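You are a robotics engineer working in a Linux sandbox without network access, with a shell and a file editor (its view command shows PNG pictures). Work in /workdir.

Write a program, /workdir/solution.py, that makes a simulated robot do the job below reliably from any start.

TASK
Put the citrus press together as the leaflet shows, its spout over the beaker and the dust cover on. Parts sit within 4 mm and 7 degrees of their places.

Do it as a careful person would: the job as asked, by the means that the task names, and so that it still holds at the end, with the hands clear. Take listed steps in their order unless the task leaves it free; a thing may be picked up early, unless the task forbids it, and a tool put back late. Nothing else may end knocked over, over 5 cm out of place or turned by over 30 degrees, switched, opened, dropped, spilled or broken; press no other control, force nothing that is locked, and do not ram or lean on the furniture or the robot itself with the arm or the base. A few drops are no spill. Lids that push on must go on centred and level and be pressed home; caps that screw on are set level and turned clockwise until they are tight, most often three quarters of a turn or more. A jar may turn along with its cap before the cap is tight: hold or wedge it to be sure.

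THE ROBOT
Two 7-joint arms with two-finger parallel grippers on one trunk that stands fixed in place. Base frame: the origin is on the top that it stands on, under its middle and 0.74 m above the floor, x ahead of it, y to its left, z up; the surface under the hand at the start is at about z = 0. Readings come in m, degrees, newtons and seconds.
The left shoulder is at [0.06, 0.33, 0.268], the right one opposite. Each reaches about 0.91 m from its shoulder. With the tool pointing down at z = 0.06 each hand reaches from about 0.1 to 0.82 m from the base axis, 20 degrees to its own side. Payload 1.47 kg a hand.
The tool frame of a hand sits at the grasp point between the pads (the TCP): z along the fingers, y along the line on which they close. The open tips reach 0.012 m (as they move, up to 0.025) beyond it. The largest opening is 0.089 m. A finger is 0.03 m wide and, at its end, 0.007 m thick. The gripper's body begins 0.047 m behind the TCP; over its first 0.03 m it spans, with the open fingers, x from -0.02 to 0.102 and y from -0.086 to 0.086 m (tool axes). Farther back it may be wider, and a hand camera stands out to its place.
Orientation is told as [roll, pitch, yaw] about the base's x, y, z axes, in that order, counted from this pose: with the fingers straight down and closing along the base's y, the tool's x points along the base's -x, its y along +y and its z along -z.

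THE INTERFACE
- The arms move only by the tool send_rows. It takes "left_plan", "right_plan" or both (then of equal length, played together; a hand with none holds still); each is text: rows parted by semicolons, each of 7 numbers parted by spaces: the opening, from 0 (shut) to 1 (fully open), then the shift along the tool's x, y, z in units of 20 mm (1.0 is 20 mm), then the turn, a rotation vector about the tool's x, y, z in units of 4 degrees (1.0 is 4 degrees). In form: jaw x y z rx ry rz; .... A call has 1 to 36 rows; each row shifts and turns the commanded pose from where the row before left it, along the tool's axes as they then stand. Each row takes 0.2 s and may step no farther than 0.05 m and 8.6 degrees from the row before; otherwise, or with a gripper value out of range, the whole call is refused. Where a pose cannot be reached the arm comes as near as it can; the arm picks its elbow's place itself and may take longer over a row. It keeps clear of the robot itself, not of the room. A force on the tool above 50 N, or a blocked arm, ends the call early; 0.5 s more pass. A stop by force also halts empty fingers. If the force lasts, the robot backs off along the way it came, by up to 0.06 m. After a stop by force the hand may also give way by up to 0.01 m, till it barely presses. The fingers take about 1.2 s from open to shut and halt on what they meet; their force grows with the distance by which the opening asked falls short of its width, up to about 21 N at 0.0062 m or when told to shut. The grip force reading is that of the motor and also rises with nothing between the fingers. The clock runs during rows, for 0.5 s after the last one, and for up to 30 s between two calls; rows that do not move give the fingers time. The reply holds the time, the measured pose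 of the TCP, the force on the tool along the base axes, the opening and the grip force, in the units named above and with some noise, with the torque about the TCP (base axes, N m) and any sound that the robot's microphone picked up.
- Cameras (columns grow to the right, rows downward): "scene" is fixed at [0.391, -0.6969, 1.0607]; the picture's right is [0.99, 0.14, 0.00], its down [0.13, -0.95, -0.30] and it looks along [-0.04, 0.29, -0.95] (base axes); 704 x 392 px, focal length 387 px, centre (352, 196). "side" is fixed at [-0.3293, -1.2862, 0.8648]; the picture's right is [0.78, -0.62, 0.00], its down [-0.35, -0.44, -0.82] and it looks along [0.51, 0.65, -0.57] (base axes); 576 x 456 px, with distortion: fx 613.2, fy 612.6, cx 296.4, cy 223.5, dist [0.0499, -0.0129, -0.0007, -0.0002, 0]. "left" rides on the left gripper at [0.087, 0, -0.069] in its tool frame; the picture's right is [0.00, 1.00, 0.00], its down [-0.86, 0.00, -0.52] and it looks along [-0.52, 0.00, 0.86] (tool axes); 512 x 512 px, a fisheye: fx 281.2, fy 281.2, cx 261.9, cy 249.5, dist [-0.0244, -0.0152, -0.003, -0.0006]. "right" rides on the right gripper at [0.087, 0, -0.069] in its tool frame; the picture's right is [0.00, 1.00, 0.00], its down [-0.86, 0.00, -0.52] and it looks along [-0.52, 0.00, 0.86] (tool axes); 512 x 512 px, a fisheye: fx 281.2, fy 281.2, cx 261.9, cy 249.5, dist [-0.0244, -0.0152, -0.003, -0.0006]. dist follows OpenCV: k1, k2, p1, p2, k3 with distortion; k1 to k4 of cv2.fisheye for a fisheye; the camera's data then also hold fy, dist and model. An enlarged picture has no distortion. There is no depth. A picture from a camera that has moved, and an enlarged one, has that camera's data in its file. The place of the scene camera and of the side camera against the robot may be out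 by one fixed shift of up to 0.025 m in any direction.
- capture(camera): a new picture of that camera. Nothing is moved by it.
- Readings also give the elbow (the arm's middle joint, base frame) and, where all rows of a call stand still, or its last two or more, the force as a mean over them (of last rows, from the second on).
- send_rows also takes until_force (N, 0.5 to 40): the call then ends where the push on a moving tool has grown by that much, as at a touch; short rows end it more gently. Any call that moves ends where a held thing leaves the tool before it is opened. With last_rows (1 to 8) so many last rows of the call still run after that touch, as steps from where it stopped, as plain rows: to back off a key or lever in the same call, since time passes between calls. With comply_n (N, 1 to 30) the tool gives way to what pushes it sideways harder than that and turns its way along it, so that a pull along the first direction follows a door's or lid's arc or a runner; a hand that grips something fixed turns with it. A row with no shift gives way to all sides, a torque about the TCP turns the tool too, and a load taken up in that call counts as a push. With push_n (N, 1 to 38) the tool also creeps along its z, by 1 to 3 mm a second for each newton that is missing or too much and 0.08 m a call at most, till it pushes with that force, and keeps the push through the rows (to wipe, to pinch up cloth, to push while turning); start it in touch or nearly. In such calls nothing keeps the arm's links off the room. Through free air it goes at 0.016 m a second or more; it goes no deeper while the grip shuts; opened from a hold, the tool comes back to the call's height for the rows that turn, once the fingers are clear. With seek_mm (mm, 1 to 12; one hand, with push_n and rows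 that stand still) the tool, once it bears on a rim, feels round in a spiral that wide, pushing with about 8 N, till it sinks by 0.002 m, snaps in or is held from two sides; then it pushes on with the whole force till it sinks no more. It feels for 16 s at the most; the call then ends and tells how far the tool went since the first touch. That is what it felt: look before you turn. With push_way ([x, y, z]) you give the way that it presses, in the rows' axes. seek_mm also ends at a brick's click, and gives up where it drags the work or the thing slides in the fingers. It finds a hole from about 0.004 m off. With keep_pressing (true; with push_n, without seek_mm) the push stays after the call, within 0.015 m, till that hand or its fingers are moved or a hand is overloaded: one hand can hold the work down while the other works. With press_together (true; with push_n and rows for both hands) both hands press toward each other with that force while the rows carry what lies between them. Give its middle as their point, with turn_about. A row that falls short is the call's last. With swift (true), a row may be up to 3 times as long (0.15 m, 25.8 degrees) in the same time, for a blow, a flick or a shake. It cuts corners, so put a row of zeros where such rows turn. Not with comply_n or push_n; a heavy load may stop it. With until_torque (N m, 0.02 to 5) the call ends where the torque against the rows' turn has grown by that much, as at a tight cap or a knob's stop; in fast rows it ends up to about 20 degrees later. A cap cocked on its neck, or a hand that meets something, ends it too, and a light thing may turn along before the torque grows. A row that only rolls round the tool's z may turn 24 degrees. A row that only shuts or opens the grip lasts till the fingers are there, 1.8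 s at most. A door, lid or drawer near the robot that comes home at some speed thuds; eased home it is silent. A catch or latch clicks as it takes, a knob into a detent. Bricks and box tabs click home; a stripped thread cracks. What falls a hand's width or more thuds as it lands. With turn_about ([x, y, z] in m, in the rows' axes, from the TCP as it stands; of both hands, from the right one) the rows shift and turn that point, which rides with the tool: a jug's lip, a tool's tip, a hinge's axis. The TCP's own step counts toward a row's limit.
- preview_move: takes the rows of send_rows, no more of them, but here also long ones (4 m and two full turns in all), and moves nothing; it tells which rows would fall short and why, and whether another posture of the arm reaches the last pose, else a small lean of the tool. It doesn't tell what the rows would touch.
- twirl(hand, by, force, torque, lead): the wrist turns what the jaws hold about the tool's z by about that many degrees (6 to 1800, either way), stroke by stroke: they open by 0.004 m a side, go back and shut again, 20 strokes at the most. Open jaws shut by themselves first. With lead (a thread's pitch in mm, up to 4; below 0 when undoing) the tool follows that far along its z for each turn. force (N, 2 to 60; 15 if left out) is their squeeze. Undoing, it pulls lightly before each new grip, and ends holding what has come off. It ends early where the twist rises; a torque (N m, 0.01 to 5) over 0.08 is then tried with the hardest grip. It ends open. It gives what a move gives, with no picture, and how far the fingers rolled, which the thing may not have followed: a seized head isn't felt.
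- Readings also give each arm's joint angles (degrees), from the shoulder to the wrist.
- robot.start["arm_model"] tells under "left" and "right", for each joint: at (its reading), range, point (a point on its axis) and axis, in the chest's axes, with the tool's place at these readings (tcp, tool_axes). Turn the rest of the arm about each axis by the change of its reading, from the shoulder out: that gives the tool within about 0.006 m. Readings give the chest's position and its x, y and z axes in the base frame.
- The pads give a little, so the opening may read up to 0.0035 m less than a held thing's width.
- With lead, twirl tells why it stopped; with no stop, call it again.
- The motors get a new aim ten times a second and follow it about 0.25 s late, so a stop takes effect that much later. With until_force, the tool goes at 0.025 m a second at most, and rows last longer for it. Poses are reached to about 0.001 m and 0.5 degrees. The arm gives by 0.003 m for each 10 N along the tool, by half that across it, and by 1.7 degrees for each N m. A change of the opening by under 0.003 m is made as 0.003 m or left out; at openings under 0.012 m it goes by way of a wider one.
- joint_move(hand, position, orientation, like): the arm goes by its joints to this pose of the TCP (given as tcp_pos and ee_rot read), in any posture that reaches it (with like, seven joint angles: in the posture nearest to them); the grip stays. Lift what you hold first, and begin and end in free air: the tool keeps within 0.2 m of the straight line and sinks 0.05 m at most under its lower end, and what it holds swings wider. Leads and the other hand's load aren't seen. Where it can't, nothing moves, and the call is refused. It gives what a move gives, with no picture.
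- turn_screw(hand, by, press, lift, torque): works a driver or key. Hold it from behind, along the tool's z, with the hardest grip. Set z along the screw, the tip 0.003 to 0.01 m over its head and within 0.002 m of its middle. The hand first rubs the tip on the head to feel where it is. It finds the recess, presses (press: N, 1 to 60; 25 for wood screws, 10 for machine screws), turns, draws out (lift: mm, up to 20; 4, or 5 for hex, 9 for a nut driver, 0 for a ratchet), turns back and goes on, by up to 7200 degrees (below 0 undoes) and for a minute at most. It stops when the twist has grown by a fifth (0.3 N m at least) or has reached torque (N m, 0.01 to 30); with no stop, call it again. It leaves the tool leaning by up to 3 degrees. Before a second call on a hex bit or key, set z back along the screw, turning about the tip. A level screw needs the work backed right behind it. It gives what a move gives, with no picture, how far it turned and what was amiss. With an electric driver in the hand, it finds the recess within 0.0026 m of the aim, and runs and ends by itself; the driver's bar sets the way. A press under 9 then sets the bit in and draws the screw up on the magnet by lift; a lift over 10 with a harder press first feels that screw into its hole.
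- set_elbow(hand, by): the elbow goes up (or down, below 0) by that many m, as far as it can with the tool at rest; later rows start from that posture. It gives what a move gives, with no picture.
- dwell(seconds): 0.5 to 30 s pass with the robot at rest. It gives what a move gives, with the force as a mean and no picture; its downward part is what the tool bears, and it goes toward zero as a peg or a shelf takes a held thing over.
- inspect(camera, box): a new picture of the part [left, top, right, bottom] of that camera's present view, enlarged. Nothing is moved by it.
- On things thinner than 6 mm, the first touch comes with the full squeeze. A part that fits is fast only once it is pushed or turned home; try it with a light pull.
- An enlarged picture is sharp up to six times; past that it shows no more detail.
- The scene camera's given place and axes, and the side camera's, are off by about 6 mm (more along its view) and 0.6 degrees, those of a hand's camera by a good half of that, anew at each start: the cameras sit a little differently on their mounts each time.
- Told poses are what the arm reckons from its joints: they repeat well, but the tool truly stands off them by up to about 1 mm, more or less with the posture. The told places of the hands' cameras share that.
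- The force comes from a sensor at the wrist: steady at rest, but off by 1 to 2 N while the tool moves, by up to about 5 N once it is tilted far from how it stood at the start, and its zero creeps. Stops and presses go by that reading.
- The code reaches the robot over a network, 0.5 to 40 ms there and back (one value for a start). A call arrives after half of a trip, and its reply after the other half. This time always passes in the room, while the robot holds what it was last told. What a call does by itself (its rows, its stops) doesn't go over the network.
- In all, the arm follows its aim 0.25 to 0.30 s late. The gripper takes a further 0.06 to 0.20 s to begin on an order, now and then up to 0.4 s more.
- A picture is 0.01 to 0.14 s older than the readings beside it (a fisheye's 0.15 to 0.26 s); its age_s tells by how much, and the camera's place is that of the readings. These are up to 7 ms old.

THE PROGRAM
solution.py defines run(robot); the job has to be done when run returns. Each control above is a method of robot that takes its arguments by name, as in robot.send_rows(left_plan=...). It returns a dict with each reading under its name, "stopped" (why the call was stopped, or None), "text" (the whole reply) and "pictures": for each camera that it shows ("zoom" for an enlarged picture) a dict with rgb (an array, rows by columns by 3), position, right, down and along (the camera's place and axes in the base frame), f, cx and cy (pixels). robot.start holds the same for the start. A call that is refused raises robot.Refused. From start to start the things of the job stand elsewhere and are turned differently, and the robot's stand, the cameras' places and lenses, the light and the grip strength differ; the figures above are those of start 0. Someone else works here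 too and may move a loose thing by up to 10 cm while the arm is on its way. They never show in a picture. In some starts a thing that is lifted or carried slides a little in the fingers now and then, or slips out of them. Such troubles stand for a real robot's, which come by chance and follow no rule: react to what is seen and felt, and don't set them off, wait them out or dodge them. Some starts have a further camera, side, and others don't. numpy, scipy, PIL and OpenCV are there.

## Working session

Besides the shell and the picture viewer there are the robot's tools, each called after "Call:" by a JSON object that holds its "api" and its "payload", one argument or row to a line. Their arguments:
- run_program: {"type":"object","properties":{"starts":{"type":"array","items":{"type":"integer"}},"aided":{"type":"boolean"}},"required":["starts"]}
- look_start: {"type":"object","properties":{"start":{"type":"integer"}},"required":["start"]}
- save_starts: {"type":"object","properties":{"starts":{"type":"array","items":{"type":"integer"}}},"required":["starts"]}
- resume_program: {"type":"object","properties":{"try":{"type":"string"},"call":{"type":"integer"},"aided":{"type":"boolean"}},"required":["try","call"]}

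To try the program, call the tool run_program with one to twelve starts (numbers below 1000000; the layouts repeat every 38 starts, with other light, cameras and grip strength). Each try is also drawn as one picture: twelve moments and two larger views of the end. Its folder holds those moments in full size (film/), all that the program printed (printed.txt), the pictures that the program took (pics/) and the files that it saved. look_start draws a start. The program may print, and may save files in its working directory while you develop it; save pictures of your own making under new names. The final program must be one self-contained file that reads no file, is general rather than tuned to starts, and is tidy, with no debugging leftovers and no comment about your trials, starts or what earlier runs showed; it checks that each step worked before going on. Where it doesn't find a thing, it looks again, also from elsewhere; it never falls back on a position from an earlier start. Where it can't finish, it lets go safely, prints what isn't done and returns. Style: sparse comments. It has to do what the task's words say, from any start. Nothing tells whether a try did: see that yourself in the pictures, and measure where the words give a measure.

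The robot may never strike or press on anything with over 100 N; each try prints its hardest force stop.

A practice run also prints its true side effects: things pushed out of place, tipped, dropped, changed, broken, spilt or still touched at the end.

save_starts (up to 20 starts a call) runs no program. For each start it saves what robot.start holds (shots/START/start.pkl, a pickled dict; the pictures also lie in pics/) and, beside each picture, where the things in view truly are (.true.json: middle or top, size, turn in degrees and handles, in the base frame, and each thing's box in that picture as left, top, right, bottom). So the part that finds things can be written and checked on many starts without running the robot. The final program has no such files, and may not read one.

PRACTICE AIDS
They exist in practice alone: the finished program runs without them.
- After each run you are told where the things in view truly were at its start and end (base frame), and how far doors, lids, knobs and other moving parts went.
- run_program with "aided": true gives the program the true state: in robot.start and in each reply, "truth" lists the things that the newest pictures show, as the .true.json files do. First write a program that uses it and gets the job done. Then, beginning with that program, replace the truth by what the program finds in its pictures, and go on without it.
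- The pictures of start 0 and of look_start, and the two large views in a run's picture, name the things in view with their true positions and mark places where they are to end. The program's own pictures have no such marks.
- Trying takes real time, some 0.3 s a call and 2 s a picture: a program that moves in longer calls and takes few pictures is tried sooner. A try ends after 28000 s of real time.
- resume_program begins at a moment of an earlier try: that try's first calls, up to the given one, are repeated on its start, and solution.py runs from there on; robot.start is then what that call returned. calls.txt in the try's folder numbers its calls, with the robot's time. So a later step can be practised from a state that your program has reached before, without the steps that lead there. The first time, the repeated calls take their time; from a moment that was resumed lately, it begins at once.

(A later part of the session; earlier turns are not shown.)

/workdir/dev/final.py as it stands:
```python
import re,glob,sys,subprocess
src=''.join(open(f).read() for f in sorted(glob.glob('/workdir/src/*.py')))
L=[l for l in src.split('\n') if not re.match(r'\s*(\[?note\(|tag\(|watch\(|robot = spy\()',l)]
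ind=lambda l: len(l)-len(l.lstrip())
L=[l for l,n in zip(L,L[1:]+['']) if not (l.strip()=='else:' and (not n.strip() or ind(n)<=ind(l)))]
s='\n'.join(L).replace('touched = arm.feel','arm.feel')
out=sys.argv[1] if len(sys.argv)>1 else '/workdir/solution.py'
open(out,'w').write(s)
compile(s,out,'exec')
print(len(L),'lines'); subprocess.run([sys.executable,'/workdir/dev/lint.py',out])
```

Call:
{"api": "run_program", "payload": {
  "starts": [127,128,129,130,132,134,135,136,138,139]
}}

```text
start 127: the program ran to its end; ended at 546 s after 331 calls; force stops 0; side effects: none; picture: runs/039_start127/film.png
truly, at the start (base frame, m): citrus press base middle [0.351, -0.359, 0.057], turned 89.0 degrees; drip dish middle [0.333, -0.138, 0.01], turned -146.0 degrees; juice beaker middle [0.421, -0.51, 0.033], turned 105.0 degrees; drive spindle middle [0.224, -0.267, 0.027], turned 81.0 degrees; spouted juice bowl middle [0.532, -0.107, 0.023], turned 94.0 degrees; pulp strainer middle [0.283, 0.001, 0.015], turned -113.0 degrees; pulp paddle middle [0.185, -0.396, 0.006], turned -116.0 degrees; small reamer cone middle [0.332, -0.521, 0.019], turned -63.0 degrees; large reamer cone middle [0.4, -0.686, 0.024], turned 161.0 degrees; dust cover middle [0.177, -0.53, 0.043], turned -171.0 degrees; brown mailer left inner wall middle [0.053, -0.917, 0.002], turned to 0.0 degrees (shut 90.0, open 0.0); terracotta sample middle [0.18, -0.9, 0.008], turned -85.0 degrees; oregano pot middle [0.375, 0.13, 0.043], turned -85.0 degrees; brown mailer left wall top middle [0.053, -0.949, 0.002], turned to 0.0 degrees (shut 90.0, open 0.0); paprika pot middle [0.285, 0.13, 0.043], turned -82.0 degrees; brown mailer left outer wall middle [0.053, -0.982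, 0.002], turned to -0.0 degrees (shut 90.0, open 0.0)
truly, at the end (base frame, m): citrus press base middle [0.351, -0.359, 0.057], turned 89.0 degrees; drip dish middle [0.413, -0.36, 0.016], turned 138.0 degrees; juice beaker middle [0.415, -0.36, 0.043], turned 149.0 degrees; drive spindle middle [0.311, -0.358, 0.129], turned -1.0 degrees; spouted juice bowl middle [0.33, -0.359, 0.118], turned 87.0 degrees; pulp strainer middle [0.311, -0.357, 0.141], turned -174.0 degrees; pulp paddle middle [0.311, -0.358, 0.14], turned 89.0 degrees; small reamer cone middle [0.311, -0.357, 0.165], turned -94.0 degrees; large reamer cone middle [0.312, -0.357, 0.173], turned -155.0 degrees; dust cover middle [0.31, -0.358, 0.183], turned -102.0 degrees; leaflet middle [0.577, -0.567, 0.133], turned -92.0 degrees
truly, parts that move: brown mailer left inner wall turns from 90 (shut) to 0 (open) degrees: 0 at the start, 0 to 0 on the way, 0 at the end; brown mailer left wall top turns from 90 (shut) to 0 (open) degrees: 0 at the start, 0 to 0 on the way, 0 at the end; brown mailer left outer wall turns from 90 (shut) to 0 (open) degrees: -0 at the start, -0 to -0 on the way, -0 at the end; brown mailer left front ear turns from 90 (shut) to 0 (open) degrees: -0 at the start, -0 to -0 on the way, -0 at the end; brown mailer left lid wing turns from 90 (shut) to 0 (open) degrees: 0 at the start, 0 to 0 on the way, 0 at the end; brown mailer left back ear turns from 90 (shut) to 0 (open) degrees: 0 at the start, 0 to 0 on the way, 0 at the end; brown mailer tuck flap turns from 90 (shut) to 0 (open) degrees: -0 at the start, -0 to -0 on the way, -0 at the end

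start 128: the program ran to its end; ended at 573 s after 343 calls; force stops 0; side effects: none; picture: runs/039_start128/film.png
truly, at the start (base frame, m): citrus press base middle [0.481, -0.219, 0.057], turned -85.0 degrees; drip dish middle [0.129, -0.15, 0.01], turned -52.0 degrees; juice beaker middle [0.2, -0.581, 0.033], turned 165.0 degrees; drive spindle middle [0.251, -0.514, 0.027], turned 112.0 degrees; spouted juice bowl middle [0.473, 0.014, 0.023], turned 178.0 degrees; pulp strainer middle [0.2, -0.021, 0.015], turned 172.0 degrees; pulp paddle middle [0.334, -0.529, 0.006], turned 106.0 degrees; small reamer cone middle [0.183, -0.414, 0.019], turned 17.0 degrees; large reamer cone middle [0.434, -0.538, 0.024], turned 141.0 degrees; dust cover middle [0.382, -0.404, 0.043], turned -90.0 degrees; brown mailer left inner wall middle [0.103, -0.867, 0.002], turned to 0.0 degrees (shut 90.0, open 0.0); brown mailer left wall top middle [0.103, -0.899, 0.002], turned to 0.0 degrees (shut 90.0, open 0.0); terracotta sample middle [0.23, -0.85, 0.008], turned -85.0 degrees; brown mailer left outer wall middle [0.103, -0.932, 0.002], turned to -0.0 degrees (shut 90.0, open 0.0); brown mailer left front ear middle [0.021, -0.941, 0.002], turned to -0.0 degrees (shut 90.0, open 0.0); brown mailer left back ear middle [0.186, -0.941, 0.002], turned to 0.0 degrees (shut 90.0, open 0.0)
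truly, at the end (base frame, m): citrus press base middle [0.481, -0.219, 0.057], turned -85.0 degrees; drip dish middle [0.419, -0.225, 0.016], turned -153.0 degrees; juice beaker middle [0.419, -0.225, 0.043], turned -55.0 degrees; drive spindle middle [0.521, -0.216, 0.129], turned -176.0 degrees; spouted juice bowl middle [0.502, -0.218, 0.118], turned -84.0 degrees; pulp strainer middle [0.522, -0.216, 0.141], turned 147.0 degrees; pulp paddle middle [0.522, -0.216, 0.14], turned -85.0 degrees; small reamer cone middle [0.521, -0.216, 0.165], turned 92.0 degrees; large reamer cone middle [0.521, -0.216, 0.173], turned -170.0 degrees; dust cover middle [0.521, -0.217, 0.183], turned -56.0 degrees; leaflet middle [0.631, -0.522, 0.133], turned -87.0 degrees
truly, parts that move: brown mailer left inner wall turns from 90 (shut) to 0 (open) degrees: 0 at the start, 0 to 0 on the way, 0 at the end; brown mailer left wall top turns from 90 (shut) to 0 (open) degrees: 0 at the start, 0 to 0 on the way, 0 at the end; brown mailer left outer wall turns from 90 (shut) to 0 (open) degrees: -0 at the start, -0 to -0 on the way, -0 at the end; brown mailer left front ear turns from 90 (shut) to 0 (open) degrees: -0 at the start, -0 to -0 on the way, -0 at the end; brown mailer left back ear turns from 90 (shut) to 0 (open) degrees: 0 at the start, 0 to 0 on the way, 0 at the end; brown mailer left lid wing turns from 90 (shut) to 0 (open) degrees: 0 at the start, 0 to 0 on the way, 0 at the end

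start 129: the program ran to its end; ended at 577 s after 345 calls; force stops 0; side effects: none; picture: runs/039_start129/film.png
truly, at the start (base frame, m): citrus press base middle [0.51, 0.051, 0.057], turned -97.0 degrees; drip dish middle [0.102, 0.06, 0.01], turned 110.0 degrees; juice beaker middle [0.143, -0.105, 0.033], turned -112.0 degrees; drive spindle middle [0.301, -0.004, 0.027], turned 123.0 degrees; spouted juice bowl middle [0.493, 0.222, 0.023], turned 103.0 degrees; pulp strainer middle [0.26, 0.249, 0.015], turned 13.0 degrees; pulp paddle middle [0.107, -0.033, 0.006], turned -175.0 degrees; small reamer cone middle [0.307, -0.355, 0.019], turned 3.0 degrees; large reamer cone middle [0.207, -0.234, 0.024], turned -92.0 degrees; dust cover middle [0.338, -0.135, 0.043], turned 66.0 degrees; leaflet middle [0.556, -0.264, 0.133], turned -83.0 degrees; oregano pot middle [0.375, 0.38, 0.043], turned -85.0 degrees; paprika pot middle [0.285, 0.38, 0.043], turned -82.0 degrees
truly, at the end (base frame, m): citrus press base middle [0.51, 0.051, 0.057], turned -97.0 degrees; drip dish middle [0.448, 0.059, 0.016], turned -105.0 degrees; juice beaker middle [0.449, 0.059, 0.043], turned -58.0 degrees; drive spindle middle [0.55, 0.047, 0.129], turned 173.0 degrees; spouted juice bowl middle [0.531, 0.049, 0.118], turned -95.0 degrees; pulp strainer middle [0.551, 0.047, 0.141], turned 108.0 degrees; pulp paddle middle [0.55, 0.047, 0.14], turned -96.0 degrees; small reamer cone middle [0.55, 0.047, 0.165], turned 83.0 degrees; large reamer cone middle [0.55, 0.046, 0.173], turned -129.0 degrees; dust cover middle [0.55, 0.047, 0.183], turned 99.0 degrees; brown mailer front wall middle [-0.03, -0.85, 0.002], turned to 0.0 degrees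 (shut 90.0, open 0.0); brown mailer left front ear middle [-0.029, -0.741, 0.002], turned to -0.0 degrees (shut 90.0, open 0.0); brown mailer right front ear middle [-0.029, -0.959, 0.002], turned to -0.0 degrees (shut 90.0, open 0.0); leaflet middle [0.556, -0.264, 0.133], turned -83.0 degrees; brown mailer middle [0.053, -0.85, 0.002], turned -90.0 degrees; brown mailer left outer wall middle [0.053, -0.732, 0.002], turned to -0.0 degrees (shut 90.0, open 0.0)
truly, parts that move: brown mailer front wall turns from 90 (shut) to 0 (open) degrees: 0 at the start, 0 to 0 on the way, 0 at the end; brown mailer left front ear turns from 90 (shut) to 0 (open) degrees: -0 at the start, -0 to -0 on the way, -0 at the end; brown mailer right front ear turns from 90 (shut) to 0 (open) degrees: -0 at the start, -0 to -0 on the way, -0 at the end; brown mailer left outer wall turns from 90 (shut) to 0 (open) degrees: -0 at the start, -0 to -0 on the way, -0 at the end; brown mailer right outer wall turns from 90 (shut) to 0 (open) degrees: -0 at the start, -0 to -0 on the way, -0 at the end; brown mailer left lid wing turns from 90 (shut) to 0 (open) degrees: 0 at the start, 0 to 0 on the way, 0 at the end; brown mailer left back ear turns from 90 (shut) to 0 (open) degrees: 0 at the start, 0 to 0 on the way, 0 at the end; brown mailer left inner wall turns from 90 (shut) to 0 (open) degrees: 0 at the start, 0 to 0 on the way, 0 at the end

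start 130: the program ran to its end; ended at 817 s after 471 calls; force stops 0; side effects: none; picture: runs/039_start130/film.png
truly, at the start (base frame, m): citrus press base middle [0.383, -0.3, 0.057], turned -73.0 degrees; drip dish middle [0.174, -0.329, 0.01], turned -23.0 degrees; juice beaker middle [0.345, -0.605, 0.033], turned 167.0 degrees; drive spindle middle [0.201, -0.641, 0.027], turned 41.0 degrees; spouted juice bowl middle [0.374, -0.083, 0.023], turned -43.0 degrees; pulp strainer middle [0.136, -0.093, 0.015], turned 175.0 degrees; pulp paddle middle [0.322, -0.706, 0.006], turned -97.0 degrees; small reamer cone middle [0.216, -0.445, 0.019], turned -62.0 degrees; large reamer cone middle [0.183, -0.536, 0.024], turned -100.0 degrees; dust cover middle [0.384, -0.48, 0.043], turned -88.0 degrees; paprika pot middle [0.285, 0.08, 0.043], turned -82.0 degrees; oregano pot middle [0.375, 0.08, 0.043], turned -85.0 degrees; pepper pot middle [0.3, 0.165, 0.043], turned -76.0 degrees; turmeric pot middle [0.39, 0.165, 0.043], turned -102.0 degrees; juniper pot middle [0.21, 0.165, 0.043], turned -93.0 degrees; brown mailer left inner wall middle [0.053, -0.967, 0.002], turned to 0.0 degrees (shut 90.0, open 0.0)
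truly, at the end (base frame, m): citrus press base middle [0.383, -0.3, 0.057], turned -73.0 degrees; drip dish middle [0.324, -0.319, 0.016], turned -153.0 degrees; juice beaker middle [0.324, -0.319, 0.043], turned 140.0 degrees; drive spindle middle [0.422, -0.288, 0.129], turned 107.0 degrees; spouted juice bowl middle [0.403, -0.294, 0.118], turned -73.0 degrees; pulp strainer middle [0.422, -0.288, 0.141], turned 74.0 degrees; pulp paddle middle [0.422, -0.289, 0.14], turned -73.0 degrees; small reamer cone middle [0.422, -0.288, 0.165], turned 18.0 degrees; large reamer cone middle [0.422, -0.287, 0.173], turned -38.0 degrees; dust cover middle [0.421, -0.287, 0.183], turned 6.0 degrees
truly, parts that move: brown mailer left inner wall turns from 90 (shut) to 0 (open) degrees: 0 at the start, 0 to 0 on the way, 0 at the end; brown mailer left front ear turns from 90 (shut) to 0 (open) degrees: -0 at the start, -0 to -0 on the way, -0 at the end; brown mailer left wall top turns from 90 (shut) to 0 (open) degrees: 0 at the start, 0 to 0 on the way, 0 at the end; brown mailer left back ear turns from 90 (shut) to 0 (open) degrees: 0 at the start, 0 to 0 on the way, 0 at the end; brown mailer left lid wing turns from 90 (shut) to 0 (open) degrees: 0 at the start, 0 to 0 on the way, 0 at the end
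Looking again: the beaker is not where it was.
Looking again: the cover slipped out of the fingers.
Looking again: the cover slipped out of the fingers.

start 132: the program ran to its end; ended at 511 s after 312 calls; force stops 0; side effects: none; picture: runs/039_start132/film.png
truly, at the start (base frame, m): citrus press base middle [0.4, 0.093, 0.057], turned -92.0 degrees; drip dish middle [0.308, 0.22, 0.01], turned -92.0 degrees; juice beaker middle [0.205, 0.015, 0.033], turned 43.0 degrees; drive spindle middle [0.202, 0.356, 0.027], turned 51.0 degrees; spouted juice bowl middle [0.488, 0.327, 0.023], turned -4.0 degrees; pulp strainer middle [0.312, 0.335, 0.015], turned -88.0 degrees; pulp paddle middle [0.451, -0.261, 0.006], turned 67.0 degrees; small reamer cone middle [0.237, 0.132, 0.019], turned 31.0 degrees; large reamer cone middle [0.309, -0.21, 0.024], turned -94.0 degrees; dust cover middle [0.404, -0.064, 0.043], turned -89.0 degrees; leaflet middle [0.619, -0.108, 0.133], turned -90.0 degrees
truly, at the end (base frame, m): citrus press base middle [0.4, 0.093, 0.057], turned -92.0 degrees; drip dish middle [0.338, 0.095, 0.016], turned -21.0 degrees; juice beaker middle [0.339, 0.096, 0.043], turned -4.0 degrees; drive spindle middle [0.44, 0.092, 0.129], turned 88.0 degrees; spouted juice bowl middle [0.421, 0.093, 0.118], turned -93.0 degrees; pulp strainer middle [0.441, 0.092, 0.141], turned -152.0 degrees; pulp paddle middle [0.44, 0.092, 0.14], turned 88.0 degrees; small reamer cone middle [0.44, 0.091, 0.165], turned -92.0 degrees; large reamer cone middle [0.441, 0.092, 0.173], turned -82.0 degrees; dust cover middle [0.441, 0.092, 0.183], turned -46.0 degrees; leaflet middle [0.619, -0.108, 0.133], turned -90.0 degrees
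truly, parts that move: brown mailer right front ear turns from 90 (shut) to 0 (open) degrees: -0 at the start, -0 to -0 on the way, -0 at the end; brown mailer front wall turns from 90 (shut) to 0 (open) degrees: 0 at the start, 0 to 0 on the way, 0 at the end; brown mailer right wall top turns from 90 (shut) to 0 (open) degrees: 0 at the start, 0 to 0 on the way, 0 at the end; brown mailer right outer wall turns from 90 (shut) to 0 (open) degrees: -0 at the start, -0 to -0 on the way, -0 at the end; brown mailer right inner wall turns from 90 (shut) to 0 (open) degrees: 0 at the start, 0 to 0 on the way, 0 at the end; brown mailer left back ear turns from 90 (shut) to 0 (open) degrees: 0 at the start, 0 to 0 on the way, 0 at the end; brown mailer left lid wing turns from 90 (shut) to 0 (open) degrees: 0 at the start, 0 to 0 on the way, 0 at the end; brown mailer left inner wall turns from 90 (shut) to 0 (open) degrees: 0 at the start, 0 to 0 on the way, 0 at the end

start 134: the program ran to its end; ended at 600 s after 368 calls; force stops 0; side effects: none; picture: runs/039_start134/film.png
truly, at the start (base frame, m): citrus press base middle [0.47, 0.059, 0.057], turned -90.0 degrees; drip dish middle [0.272, 0.063, 0.01], turned -107.0 degrees; juice beaker middle [0.266, -0.182, 0.033], turned -72.0 degrees; drive spindle middle [0.199, -0.115, 0.027], turned 118.0 degrees; spouted juice bowl middle [0.522, 0.266, 0.023], turned -145.0 degrees; pulp strainer middle [0.327, 0.311, 0.015], turned 13.0 degrees; pulp paddle middle [0.18, 0.059, 0.006], turned 109.0 degrees; small reamer cone middle [0.144, -0.199, 0.019], turned -48.0 degrees; large reamer cone middle [0.347, -0.302, 0.024], turned 65.0 degrees; dust cover middle [0.43, -0.166,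 0.043], turned -108.0 degrees; leaflet middle [0.629, -0.299, 0.133], turned -89.0 degrees; paprika pot middle [0.335, 0.43, 0.043], turned -82.0 degrees; oregano pot middle [0.425, 0.43, 0.043], turned -85.0 degrees
truly, at the end (base frame, m): citrus press base middle [0.47, 0.059, 0.057], turned -90.0 degrees; drip dish middle [0.408, 0.058, 0.016], turned -17.0 degrees; juice beaker middle [0.409, 0.058, 0.043], turned -42.0 degrees; drive spindle middle [0.509, 0.058, 0.129], turned 90.0 degrees; spouted juice bowl middle [0.49, 0.059, 0.118], turned -88.0 degrees; pulp strainer middle [0.509, 0.057, 0.141], turned 59.0 degrees; pulp paddle middle [0.51, 0.058, 0.14], turned 90.0 degrees; small reamer cone middle [0.509, 0.058, 0.165], turned -91.0 degrees; large reamer cone middle [0.509, 0.058, 0.173], turned 113.0 degrees; dust cover middle [0.509, 0.058, 0.183], turned -78.0 degrees; brown mailer front wall middle [0.02, -0.8, 0.002], turned to 0.0 degrees (shut 90.0, open 0.0); brown mailer right front ear middle [0.021, -0.909, 0.002], turned to -0.0 degrees (shut 90.0, open 0.0); brown mailer left front ear middle [0.021, -0.691, 0.002], turned to -0.0 degrees (shut 90.0, open 0.0); brown mailer middle [0.103, -0.8, 0.002], turned -90.0 degrees
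truly, parts that move: brown mailer front wall turns from 90 (shut) to 0 (open) degrees: 0 at the start, 0 to 0 on the way, 0 at the end; brown mailer left front ear turns from 90 (shut) to 0 (open) degrees: -0 at the start, -0 to -0 on the way, -0 at the end; brown mailer left back ear turns from 90 (shut) to 0 (open) degrees: 0 at the start, 0 to 0 on the way, 0 at the end; brown mailer left inner wall turns from 90 (shut) to 0 (open) degrees: 0 at the start, 0 to 0 on the way, 0 at the end; brown mailer left lid wing turns from 90 (shut) to 0 (open) degrees: 0 at the start, 0 to 0 on the way, 0 at the end; brown mailer left wall top turns from 90 (shut) to 0 (open) degrees: 0 at the start, 0 to 0 on the way, 0 at the end; brown mailer left outer wall turns from 90 (shut) to 0 (open) degrees: -0 at the start, -0 to -0 on the way, -0 at the end; brown mailer right front ear turns from 90 (shut) to 0 (open) degrees: -0 at the start, -0 to -0 on the way, -0 at the end
Looking again: the large cone is not where it was.

start 135: the program ran to its end; ended at 619 s after 375 calls; force stops 0; side effects: none; picture: runs/039_start135/film.png
truly, at the start (base frame, m): citrus press base middle [0.466, -0.197, 0.057], turned 71.0 degrees; drip dish middle [0.274, -0.256, 0.01], turned 149.0 degrees; juice beaker middle [0.182, -0.389, 0.033], turned 174.0 degrees; drive spindle middle [0.169, -0.103, 0.027], turned -93.0 degrees; spouted juice bowl middle [0.491, 0.019, 0.023], turned 80.0 degrees; pulp strainer middle [0.322, 0.068, 0.015], turned -6.0 degrees; pulp paddle middle [0.21, -0.499, 0.006], turned 173.0 degrees; small reamer cone middle [0.272, -0.623, 0.019], turned 59.0 degrees; large reamer cone middle [0.308, -0.448, 0.024], turned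 -77.0 degrees; dust cover middle [0.446, -0.398, 0.043], turned 91.0 degrees; brown mailer left inner wall middle [0.103, -0.867, 0.002], turned to 0.0 degrees (shut 90.0, open 0.0); brown mailer left wall top middle [0.103, -0.899, 0.002], turned to 0.0 degrees (shut 90.0, open 0.0); terracotta sample middle [0.23, -0.85, 0.008], turned -85.0 degrees; brown mailer left outer wall middle [0.103, -0.932, 0.002], turned to -0.0 degrees (shut 90.0, open 0.0); brown mailer left front ear middle [0.021, -0.941, 0.002], turned to -0.0 degrees (shut 90.0, open 0.0); oregano pot middle [0.425, 0.18, 0.043], turned -85.0 degrees
truly, at the end (base frame, m): citrus press base middle [0.466, -0.197, 0.057], turned 71.0 degrees; drip dish middle [0.526, -0.218, 0.016], turned 158.0 degrees; juice beaker middle [0.527, -0.218, 0.043], turned 170.0 degrees; drive spindle middle [0.428, -0.185, 0.129], turned 161.0 degrees; spouted juice bowl middle [0.447, -0.191, 0.118], turned 71.0 degrees; pulp strainer middle [0.429, -0.184, 0.141], turned -72.0 degrees; pulp paddle middle [0.429, -0.185, 0.14], turned -107.0 degrees; large reamer cone middle [0.428, -0.185, 0.173], turned -21.0 degrees; dust cover middle [0.429, -0.185, 0.183], turned 132.0 degrees; leaflet middle [0.629, -0.539, 0.133], turned -92.0 degrees
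truly, parts that move: brown mailer left inner wall turns from 90 (shut) to 0 (open) degrees: 0 at the start, 0 to 0 on the way, 0 at the end; brown mailer left wall top turns from 90 (shut) to 0 (open) degrees: 0 at the start, 0 to 0 on the way, 0 at the end; brown mailer left outer wall turns from 90 (shut) to 0 (open) degrees: -0 at the start, -0 to -0 on the way, -0 at the end; brown mailer left front ear turns from 90 (shut) to 0 (open) degrees: -0 at the start, -0 to -0 on the way, -0 at the end; brown mailer left back ear turns from 90 (shut) to 0 (open) degrees: 0 at the start, 0 to 0 on the way, 0 at the end; brown mailer left lid wing turns from 90 (shut) to 0 (open) degrees: 0 at the start, 0 to 0 on the way, 0 at the end
Looking again: the strainer is not where it was.

start 136: the program ran to its end; ended at 586 s after 355 calls; force stops 0; side effects: none; picture: runs/039_start136/film.png
truly, at the start (base frame, m): citrus press base middle [0.412, 0.107, 0.057], turned -91.0 degrees; drip dish middle [0.229, -0.111, 0.01], turned -156.0 degrees; juice beaker middle [0.323, -0.219, 0.033], turned -8.0 degrees; drive spindle middle [0.404, -0.144, 0.027], turned -102.0 degrees; spouted juice bowl middle [0.387, 0.279, 0.023], turned -101.0 degrees; pulp strainer middle [0.36, 0.429, 0.015], turned -176.0 degrees; pulp paddle middle [0.174, 0.215, 0.006], turned -99.0 degrees; small reamer cone middle [0.42, -0.214, 0.019], turned -121.0 degrees; large reamer cone middle [0.198, 0.079, 0.024], turned -47.0 degrees; dust cover middle [0.391, -0.047, 0.043], turned -83.0 degrees; paprika pot middle [0.335, 0.53, 0.043], turned -82.0 degrees; oregano pot middle [0.425, 0.53, 0.043], turned -85.0 degrees; leaflet middle [0.629, -0.18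, 0.133], turned -90.0 degrees; pepper pot middle [0.35, 0.615, 0.043], turned -76.0 degrees; turmeric pot middle [0.44, 0.615, 0.043], turned -102.0 degrees; juniper pot middle [0.26, 0.615, 0.043], turned -93.0 degrees
truly, at the end (base frame, m): citrus press base middle [0.412, 0.107, 0.057], turned -91.0 degrees; drip dish middle [0.35, 0.108, 0.016], turned -46.0 degrees; juice beaker middle [0.351, 0.109, 0.043], turned -9.0 degrees; drive spindle middle [0.453, 0.106, 0.129], turned -91.0 degrees; spouted juice bowl middle [0.434, 0.107, 0.118], turned -91.0 degrees; pulp strainer middle [0.453, 0.106, 0.141], turned 137.0 degrees; pulp paddle middle [0.453, 0.106, 0.14], turned -90.0 degrees; small reamer cone middle [0.453, 0.107, 0.165], turned -89.0 degrees; large reamer cone middle [0.454, 0.107, 0.173], turned -78.0 degrees; dust cover middle [0.453, 0.106, 0.183], turned -54.0 degrees; leaflet middle [0.629, -0.18, 0.133], turned -90.0 degrees
truly, parts that move: brown mailer right front ear turns from 90 (shut) to 0 (open) degrees: -0 at the start, -0 to -0 on the way, -0 at the end; brown mailer front wall turns from 90 (shut) to 0 (open) degrees: 0 at the start, 0 to 0 on the way, 0 at the end; brown mailer right outer wall turns from 90 (shut) to 0 (open) degrees: -0 at the start, -0 to -0 on the way, -0 at the end; brown mailer left back ear turns from 90 (shut) to 0 (open) degrees: 0 at the start, 0 to 0 on the way, 0 at the end; brown mailer left lid wing turns from 90 (shut) to 0 (open) degrees: 0 at the start, 0 to 0 on the way, 0 at the end; brown mailer left outer wall turns from 90 (shut) to 0 (open) degrees: -0 at the start, -0 to -0 on the way, -0 at the end; brown mailer left wall top turns from 90 (shut) to 0 (open) degrees: 0 at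 the start, 0 to 0 on the way, 0 at the end; brown mailer left inner wall turns from 90 (shut) to 0 (open) degrees: 0 at the start, 0 to 0 on the way, 0 at the end
Looking again: the dish slipped out of the fingers.

start 138: the program ran to its end; ended at 598 s after 355 calls; force stops 0; side effects: none; picture: runs/039_start138/film.png
truly, at the start (base frame, m): citrus press base middle [0.502, -0.029, 0.057], turned 102.0 degrees; drip dish middle [0.255, -0.173, 0.01], turned -33.0 degrees; juice beaker middle [0.394, -0.359, 0.033], turned 9.0 degrees; drive spindle middle [0.138, -0.031, 0.027], turned 112.0 degrees; spouted juice bowl middle [0.52, 0.168, 0.023], turned 99.0 degrees; pulp strainer middle [0.134, 0.097, 0.015], turned -119.0 degrees; pulp paddle middle [0.202, -0.398, 0.006], turned 146.0 degrees; small reamer cone middle [0.309, -0.438, 0.019], turned -4.0 degrees; large reamer cone middle [0.14, -0.119, 0.024], turned -107.0 degrees; dust cover middle [0.45, -0.217, 0.043], turned 176.0 degrees; leaflet middle [0.64, -0.363, 0.133], turned -90.0 degrees; oregano pot middle [0.425, 0.33, 0.043], turned -85.0 degrees; paprika pot middle [0.335, 0.33, 0.043], turned -82.0 degrees
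truly, at the end (base frame, m): citrus press base middle [0.502, -0.029, 0.057], turned 102.0 degrees; drip dish middle [0.563, -0.016, 0.016], turned -82.0 degrees; juice beaker middle [0.563, -0.016, 0.043], turned -24.0 degrees; drive spindle middle [0.463, -0.036, 0.129], turned 105.0 degrees; spouted juice bowl middle [0.481, -0.033, 0.118], turned 100.0 degrees; pulp strainer middle [0.463, -0.036, 0.141], turned -167.0 degrees; pulp paddle middle [0.463, -0.037, 0.14], turned 105.0 degrees; small reamer cone middle [0.463, -0.036, 0.165], turned 17.0 degrees; large reamer cone middle [0.463, -0.036, 0.173], turned -148.0 degrees; dust cover middle [0.463, -0.037, 0.183], turned -165.0 degrees; leaflet middle [0.64, -0.363, 0.133], turned -90.0 degrees
truly, parts that move: brown mailer left front ear turns from 90 (shut) to 0 (open) degrees: -0 at the start, -0 to -0 on the way, -0 at the end; brown mailer front wall turns from 90 (shut) to 0 (open) degrees: 0 at the start, 0 to 0 on the way, 0 at the end; brown mailer left inner wall turns from 90 (shut) to 0 (open) degrees: 0 at the start, 0 to 0 on the way, 0 at the end; brown mailer left wall top turns from 90 (shut) to 0 (open) degrees: 0 at the start, 0 to 0 on the way, 0 at the end; brown mailer left back ear turns from 90 (shut) to 0 (open) degrees: 0 at the start, 0 to 0 on the way, 0 at the end; brown mailer left lid wing turns from 90 (shut) to 0 (open) degrees: 0 at the start, 0 to 0 on the way, 0 at the end; brown mailer left outer wall turns from 90 (shut) to 0 (open) degrees: -0 at the start, -0 to -0 on the way, -0 at the end; brown mailer right front ear turns from 90 (shut) to 0 (open) degrees: -0 at the start, -0 to -0 on the way, -0 at the end
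Looking again: the paddle slipped out of the fingers.

start 139: the program ran to its end; ended at 533 s after 325 calls; force stops 0; side effects: none; picture: runs/039_start139/film.png
truly, at the start (base frame, m): citrus press base middle [0.416, 0.042, 0.057], turned 71.0 degrees; drip dish middle [0.202, -0.03, 0.01], turned -174.0 degrees; juice beaker middle [0.421, -0.337, 0.033], turned 150.0 degrees; drive spindle middle [0.333, -0.287, 0.027], turned 29.0 degrees; spouted juice bowl middle [0.48, 0.237, 0.023], turned 110.0 degrees; pulp strainer middle [0.099, 0.173, 0.015], turned 142.0 degrees; pulp paddle middle [0.156, -0.216, 0.006], turned 80.0 degrees; small reamer cone middle [0.256, -0.367, 0.019], turned 113.0 degrees; large reamer cone middle [0.247, -0.241, 0.024], turned -95.0 degrees; dust cover middle [0.383, -0.17, 0.043], turned -118.0 degrees; leaflet middle [0.605, -0.284, 0.133], turned -93.0 degrees
truly, at the end (base frame, m): citrus press base middle [0.416, 0.042, 0.057], turned 71.0 degrees; drip dish middle [0.476, 0.021, 0.016], turned 123.0 degrees; juice beaker middle [0.477, 0.021, 0.043], turned 177.0 degrees; drive spindle middle [0.379, 0.055, 0.129], turned 71.0 degrees; spouted juice bowl middle [0.397, 0.049, 0.118], turned 71.0 degrees; pulp strainer middle [0.38, 0.055, 0.141], turned 124.0 degrees; pulp paddle middle [0.379, 0.056, 0.14], turned 71.0 degrees; small reamer cone middle [0.379, 0.055, 0.165], turned 159.0 degrees; large reamer cone middle [0.38, 0.055, 0.173], turned -40.0 degrees; dust cover middle [0.38, 0.056, 0.183], turned -92.0 degrees; brown mailer front wall middle [0.02, -0.8, 0.002], turned to 0.0 degrees (shut 90.0, open 0.0); brown mailer right front ear middle [0.021, -0.909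, 0.002], turned to -0.0 degrees (shut 90.0, open 0.0); brown mailer left front ear middle [0.021, -0.691, 0.002], turned to -0.0 degrees (shut 90.0, open 0.0); leaflet middle [0.605, -0.284, 0.133], turned -93.0 degrees; brown mailer middle [0.104, -0.8, 0.002], turned -90.0 degrees
truly, parts that move: brown mailer front wall turns from 90 (shut) to 0 (open) degrees: 0 at the start, 0 to 0 on the way, 0 at the end; brown mailer right front ear turns from 90 (shut) to 0 (open) degrees: -0 at the start, -0 to -0 on the way, -0 at the end; brown mailer left front ear turns from 90 (shut) to 0 (open) degrees: -0 at the start, -0 to -0 on the way, -0 at the end; brown mailer left back ear turns from 90 (shut) to 0 (open) degrees: 0 at the start, 0 to 0 on the way, 0 at the end; brown mailer left inner wall turns from 90 (shut) to 0 (open) degrees: 0 at the start, 0 to 0 on the way, 0 at the end; brown mailer left lid wing turns from 90 (shut) to 0 (open) degrees: 0 at the start, 0 to 0 on the way, 0 at the end; brown mailer left wall top turns from 90 (shut) to 0 (open) degrees: 0 at the start, 0 to 0 on the way, 0 at the end; brown mailer left outer wall turns from 90 (shut) to 0 (open) degrees: -0 at the start, -0 to -0 on the way, -0 at the end
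```

```bash
cd /workdir && python3 dev/final.py && wc -l solution.py && cmp solution.py tmp/final_v3.py && echo same && python3 -m py_compile solution.py && grep -n "open(\|#" solution.py | head -60
```

```text
1932 lines
1931 solution.py
same
19:# ---------------------------------------------------------------- poses
83:# ---------------------------------------------------------------- shapes
215:# ---------------------------------------------------------------- pictures
336:# ---------------------------------------------------------------- the kit (mm)
364:# what shows a part's turn, and the body that may hide it
370:# colour, the radius of its patch, how far the patch's middle may lie off, turns to try
385:# In the leaflet's order: y and z of the seat on the base, the height where the part first meets it, how far short
386:# of it a touch still means that it is in, the part's symmetry, and what shows where the seat is.
400:# the pinch's distance from the axis, its width, the lowest place for the fingertips, the hand's turns, and how much
401:# wider the fingers come down
415:# good enough only for moving a part to another spot
421:# For a part that has fallen over: the height and width of its waist, and how far it may be tipped when it is let go.
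432:# upright posts (x, y, radius, top) that cover the parts that one post fits badly
445:# ---------------------------------------------------------------- the gripper
480:# ---------------------------------------------------------------- seeing
500:# red and blue against green, brightness (all as logs against the table) and texture
890:# ---------------------------------------------------------------- the arms
1083:# ---------------------------------------------------------------- planning
1089:# where the wrist's housing may be, whichever way the elbow points
1364:# ---------------------------------------------------------------- the job
1368:# where the hands look over the table from: distance and direction from the shoulder, and lean
1370:# the turns at which to try a part that does not go on, and the further turn to the middle of its play
1424:    # ------------------------------------------------------------ getting about
1486:    # ------------------------------------------------------------ looking
1684:    # ------------------------------------------------------------ handling
1846:    # ------------------------------------------------------------ setting things right
```

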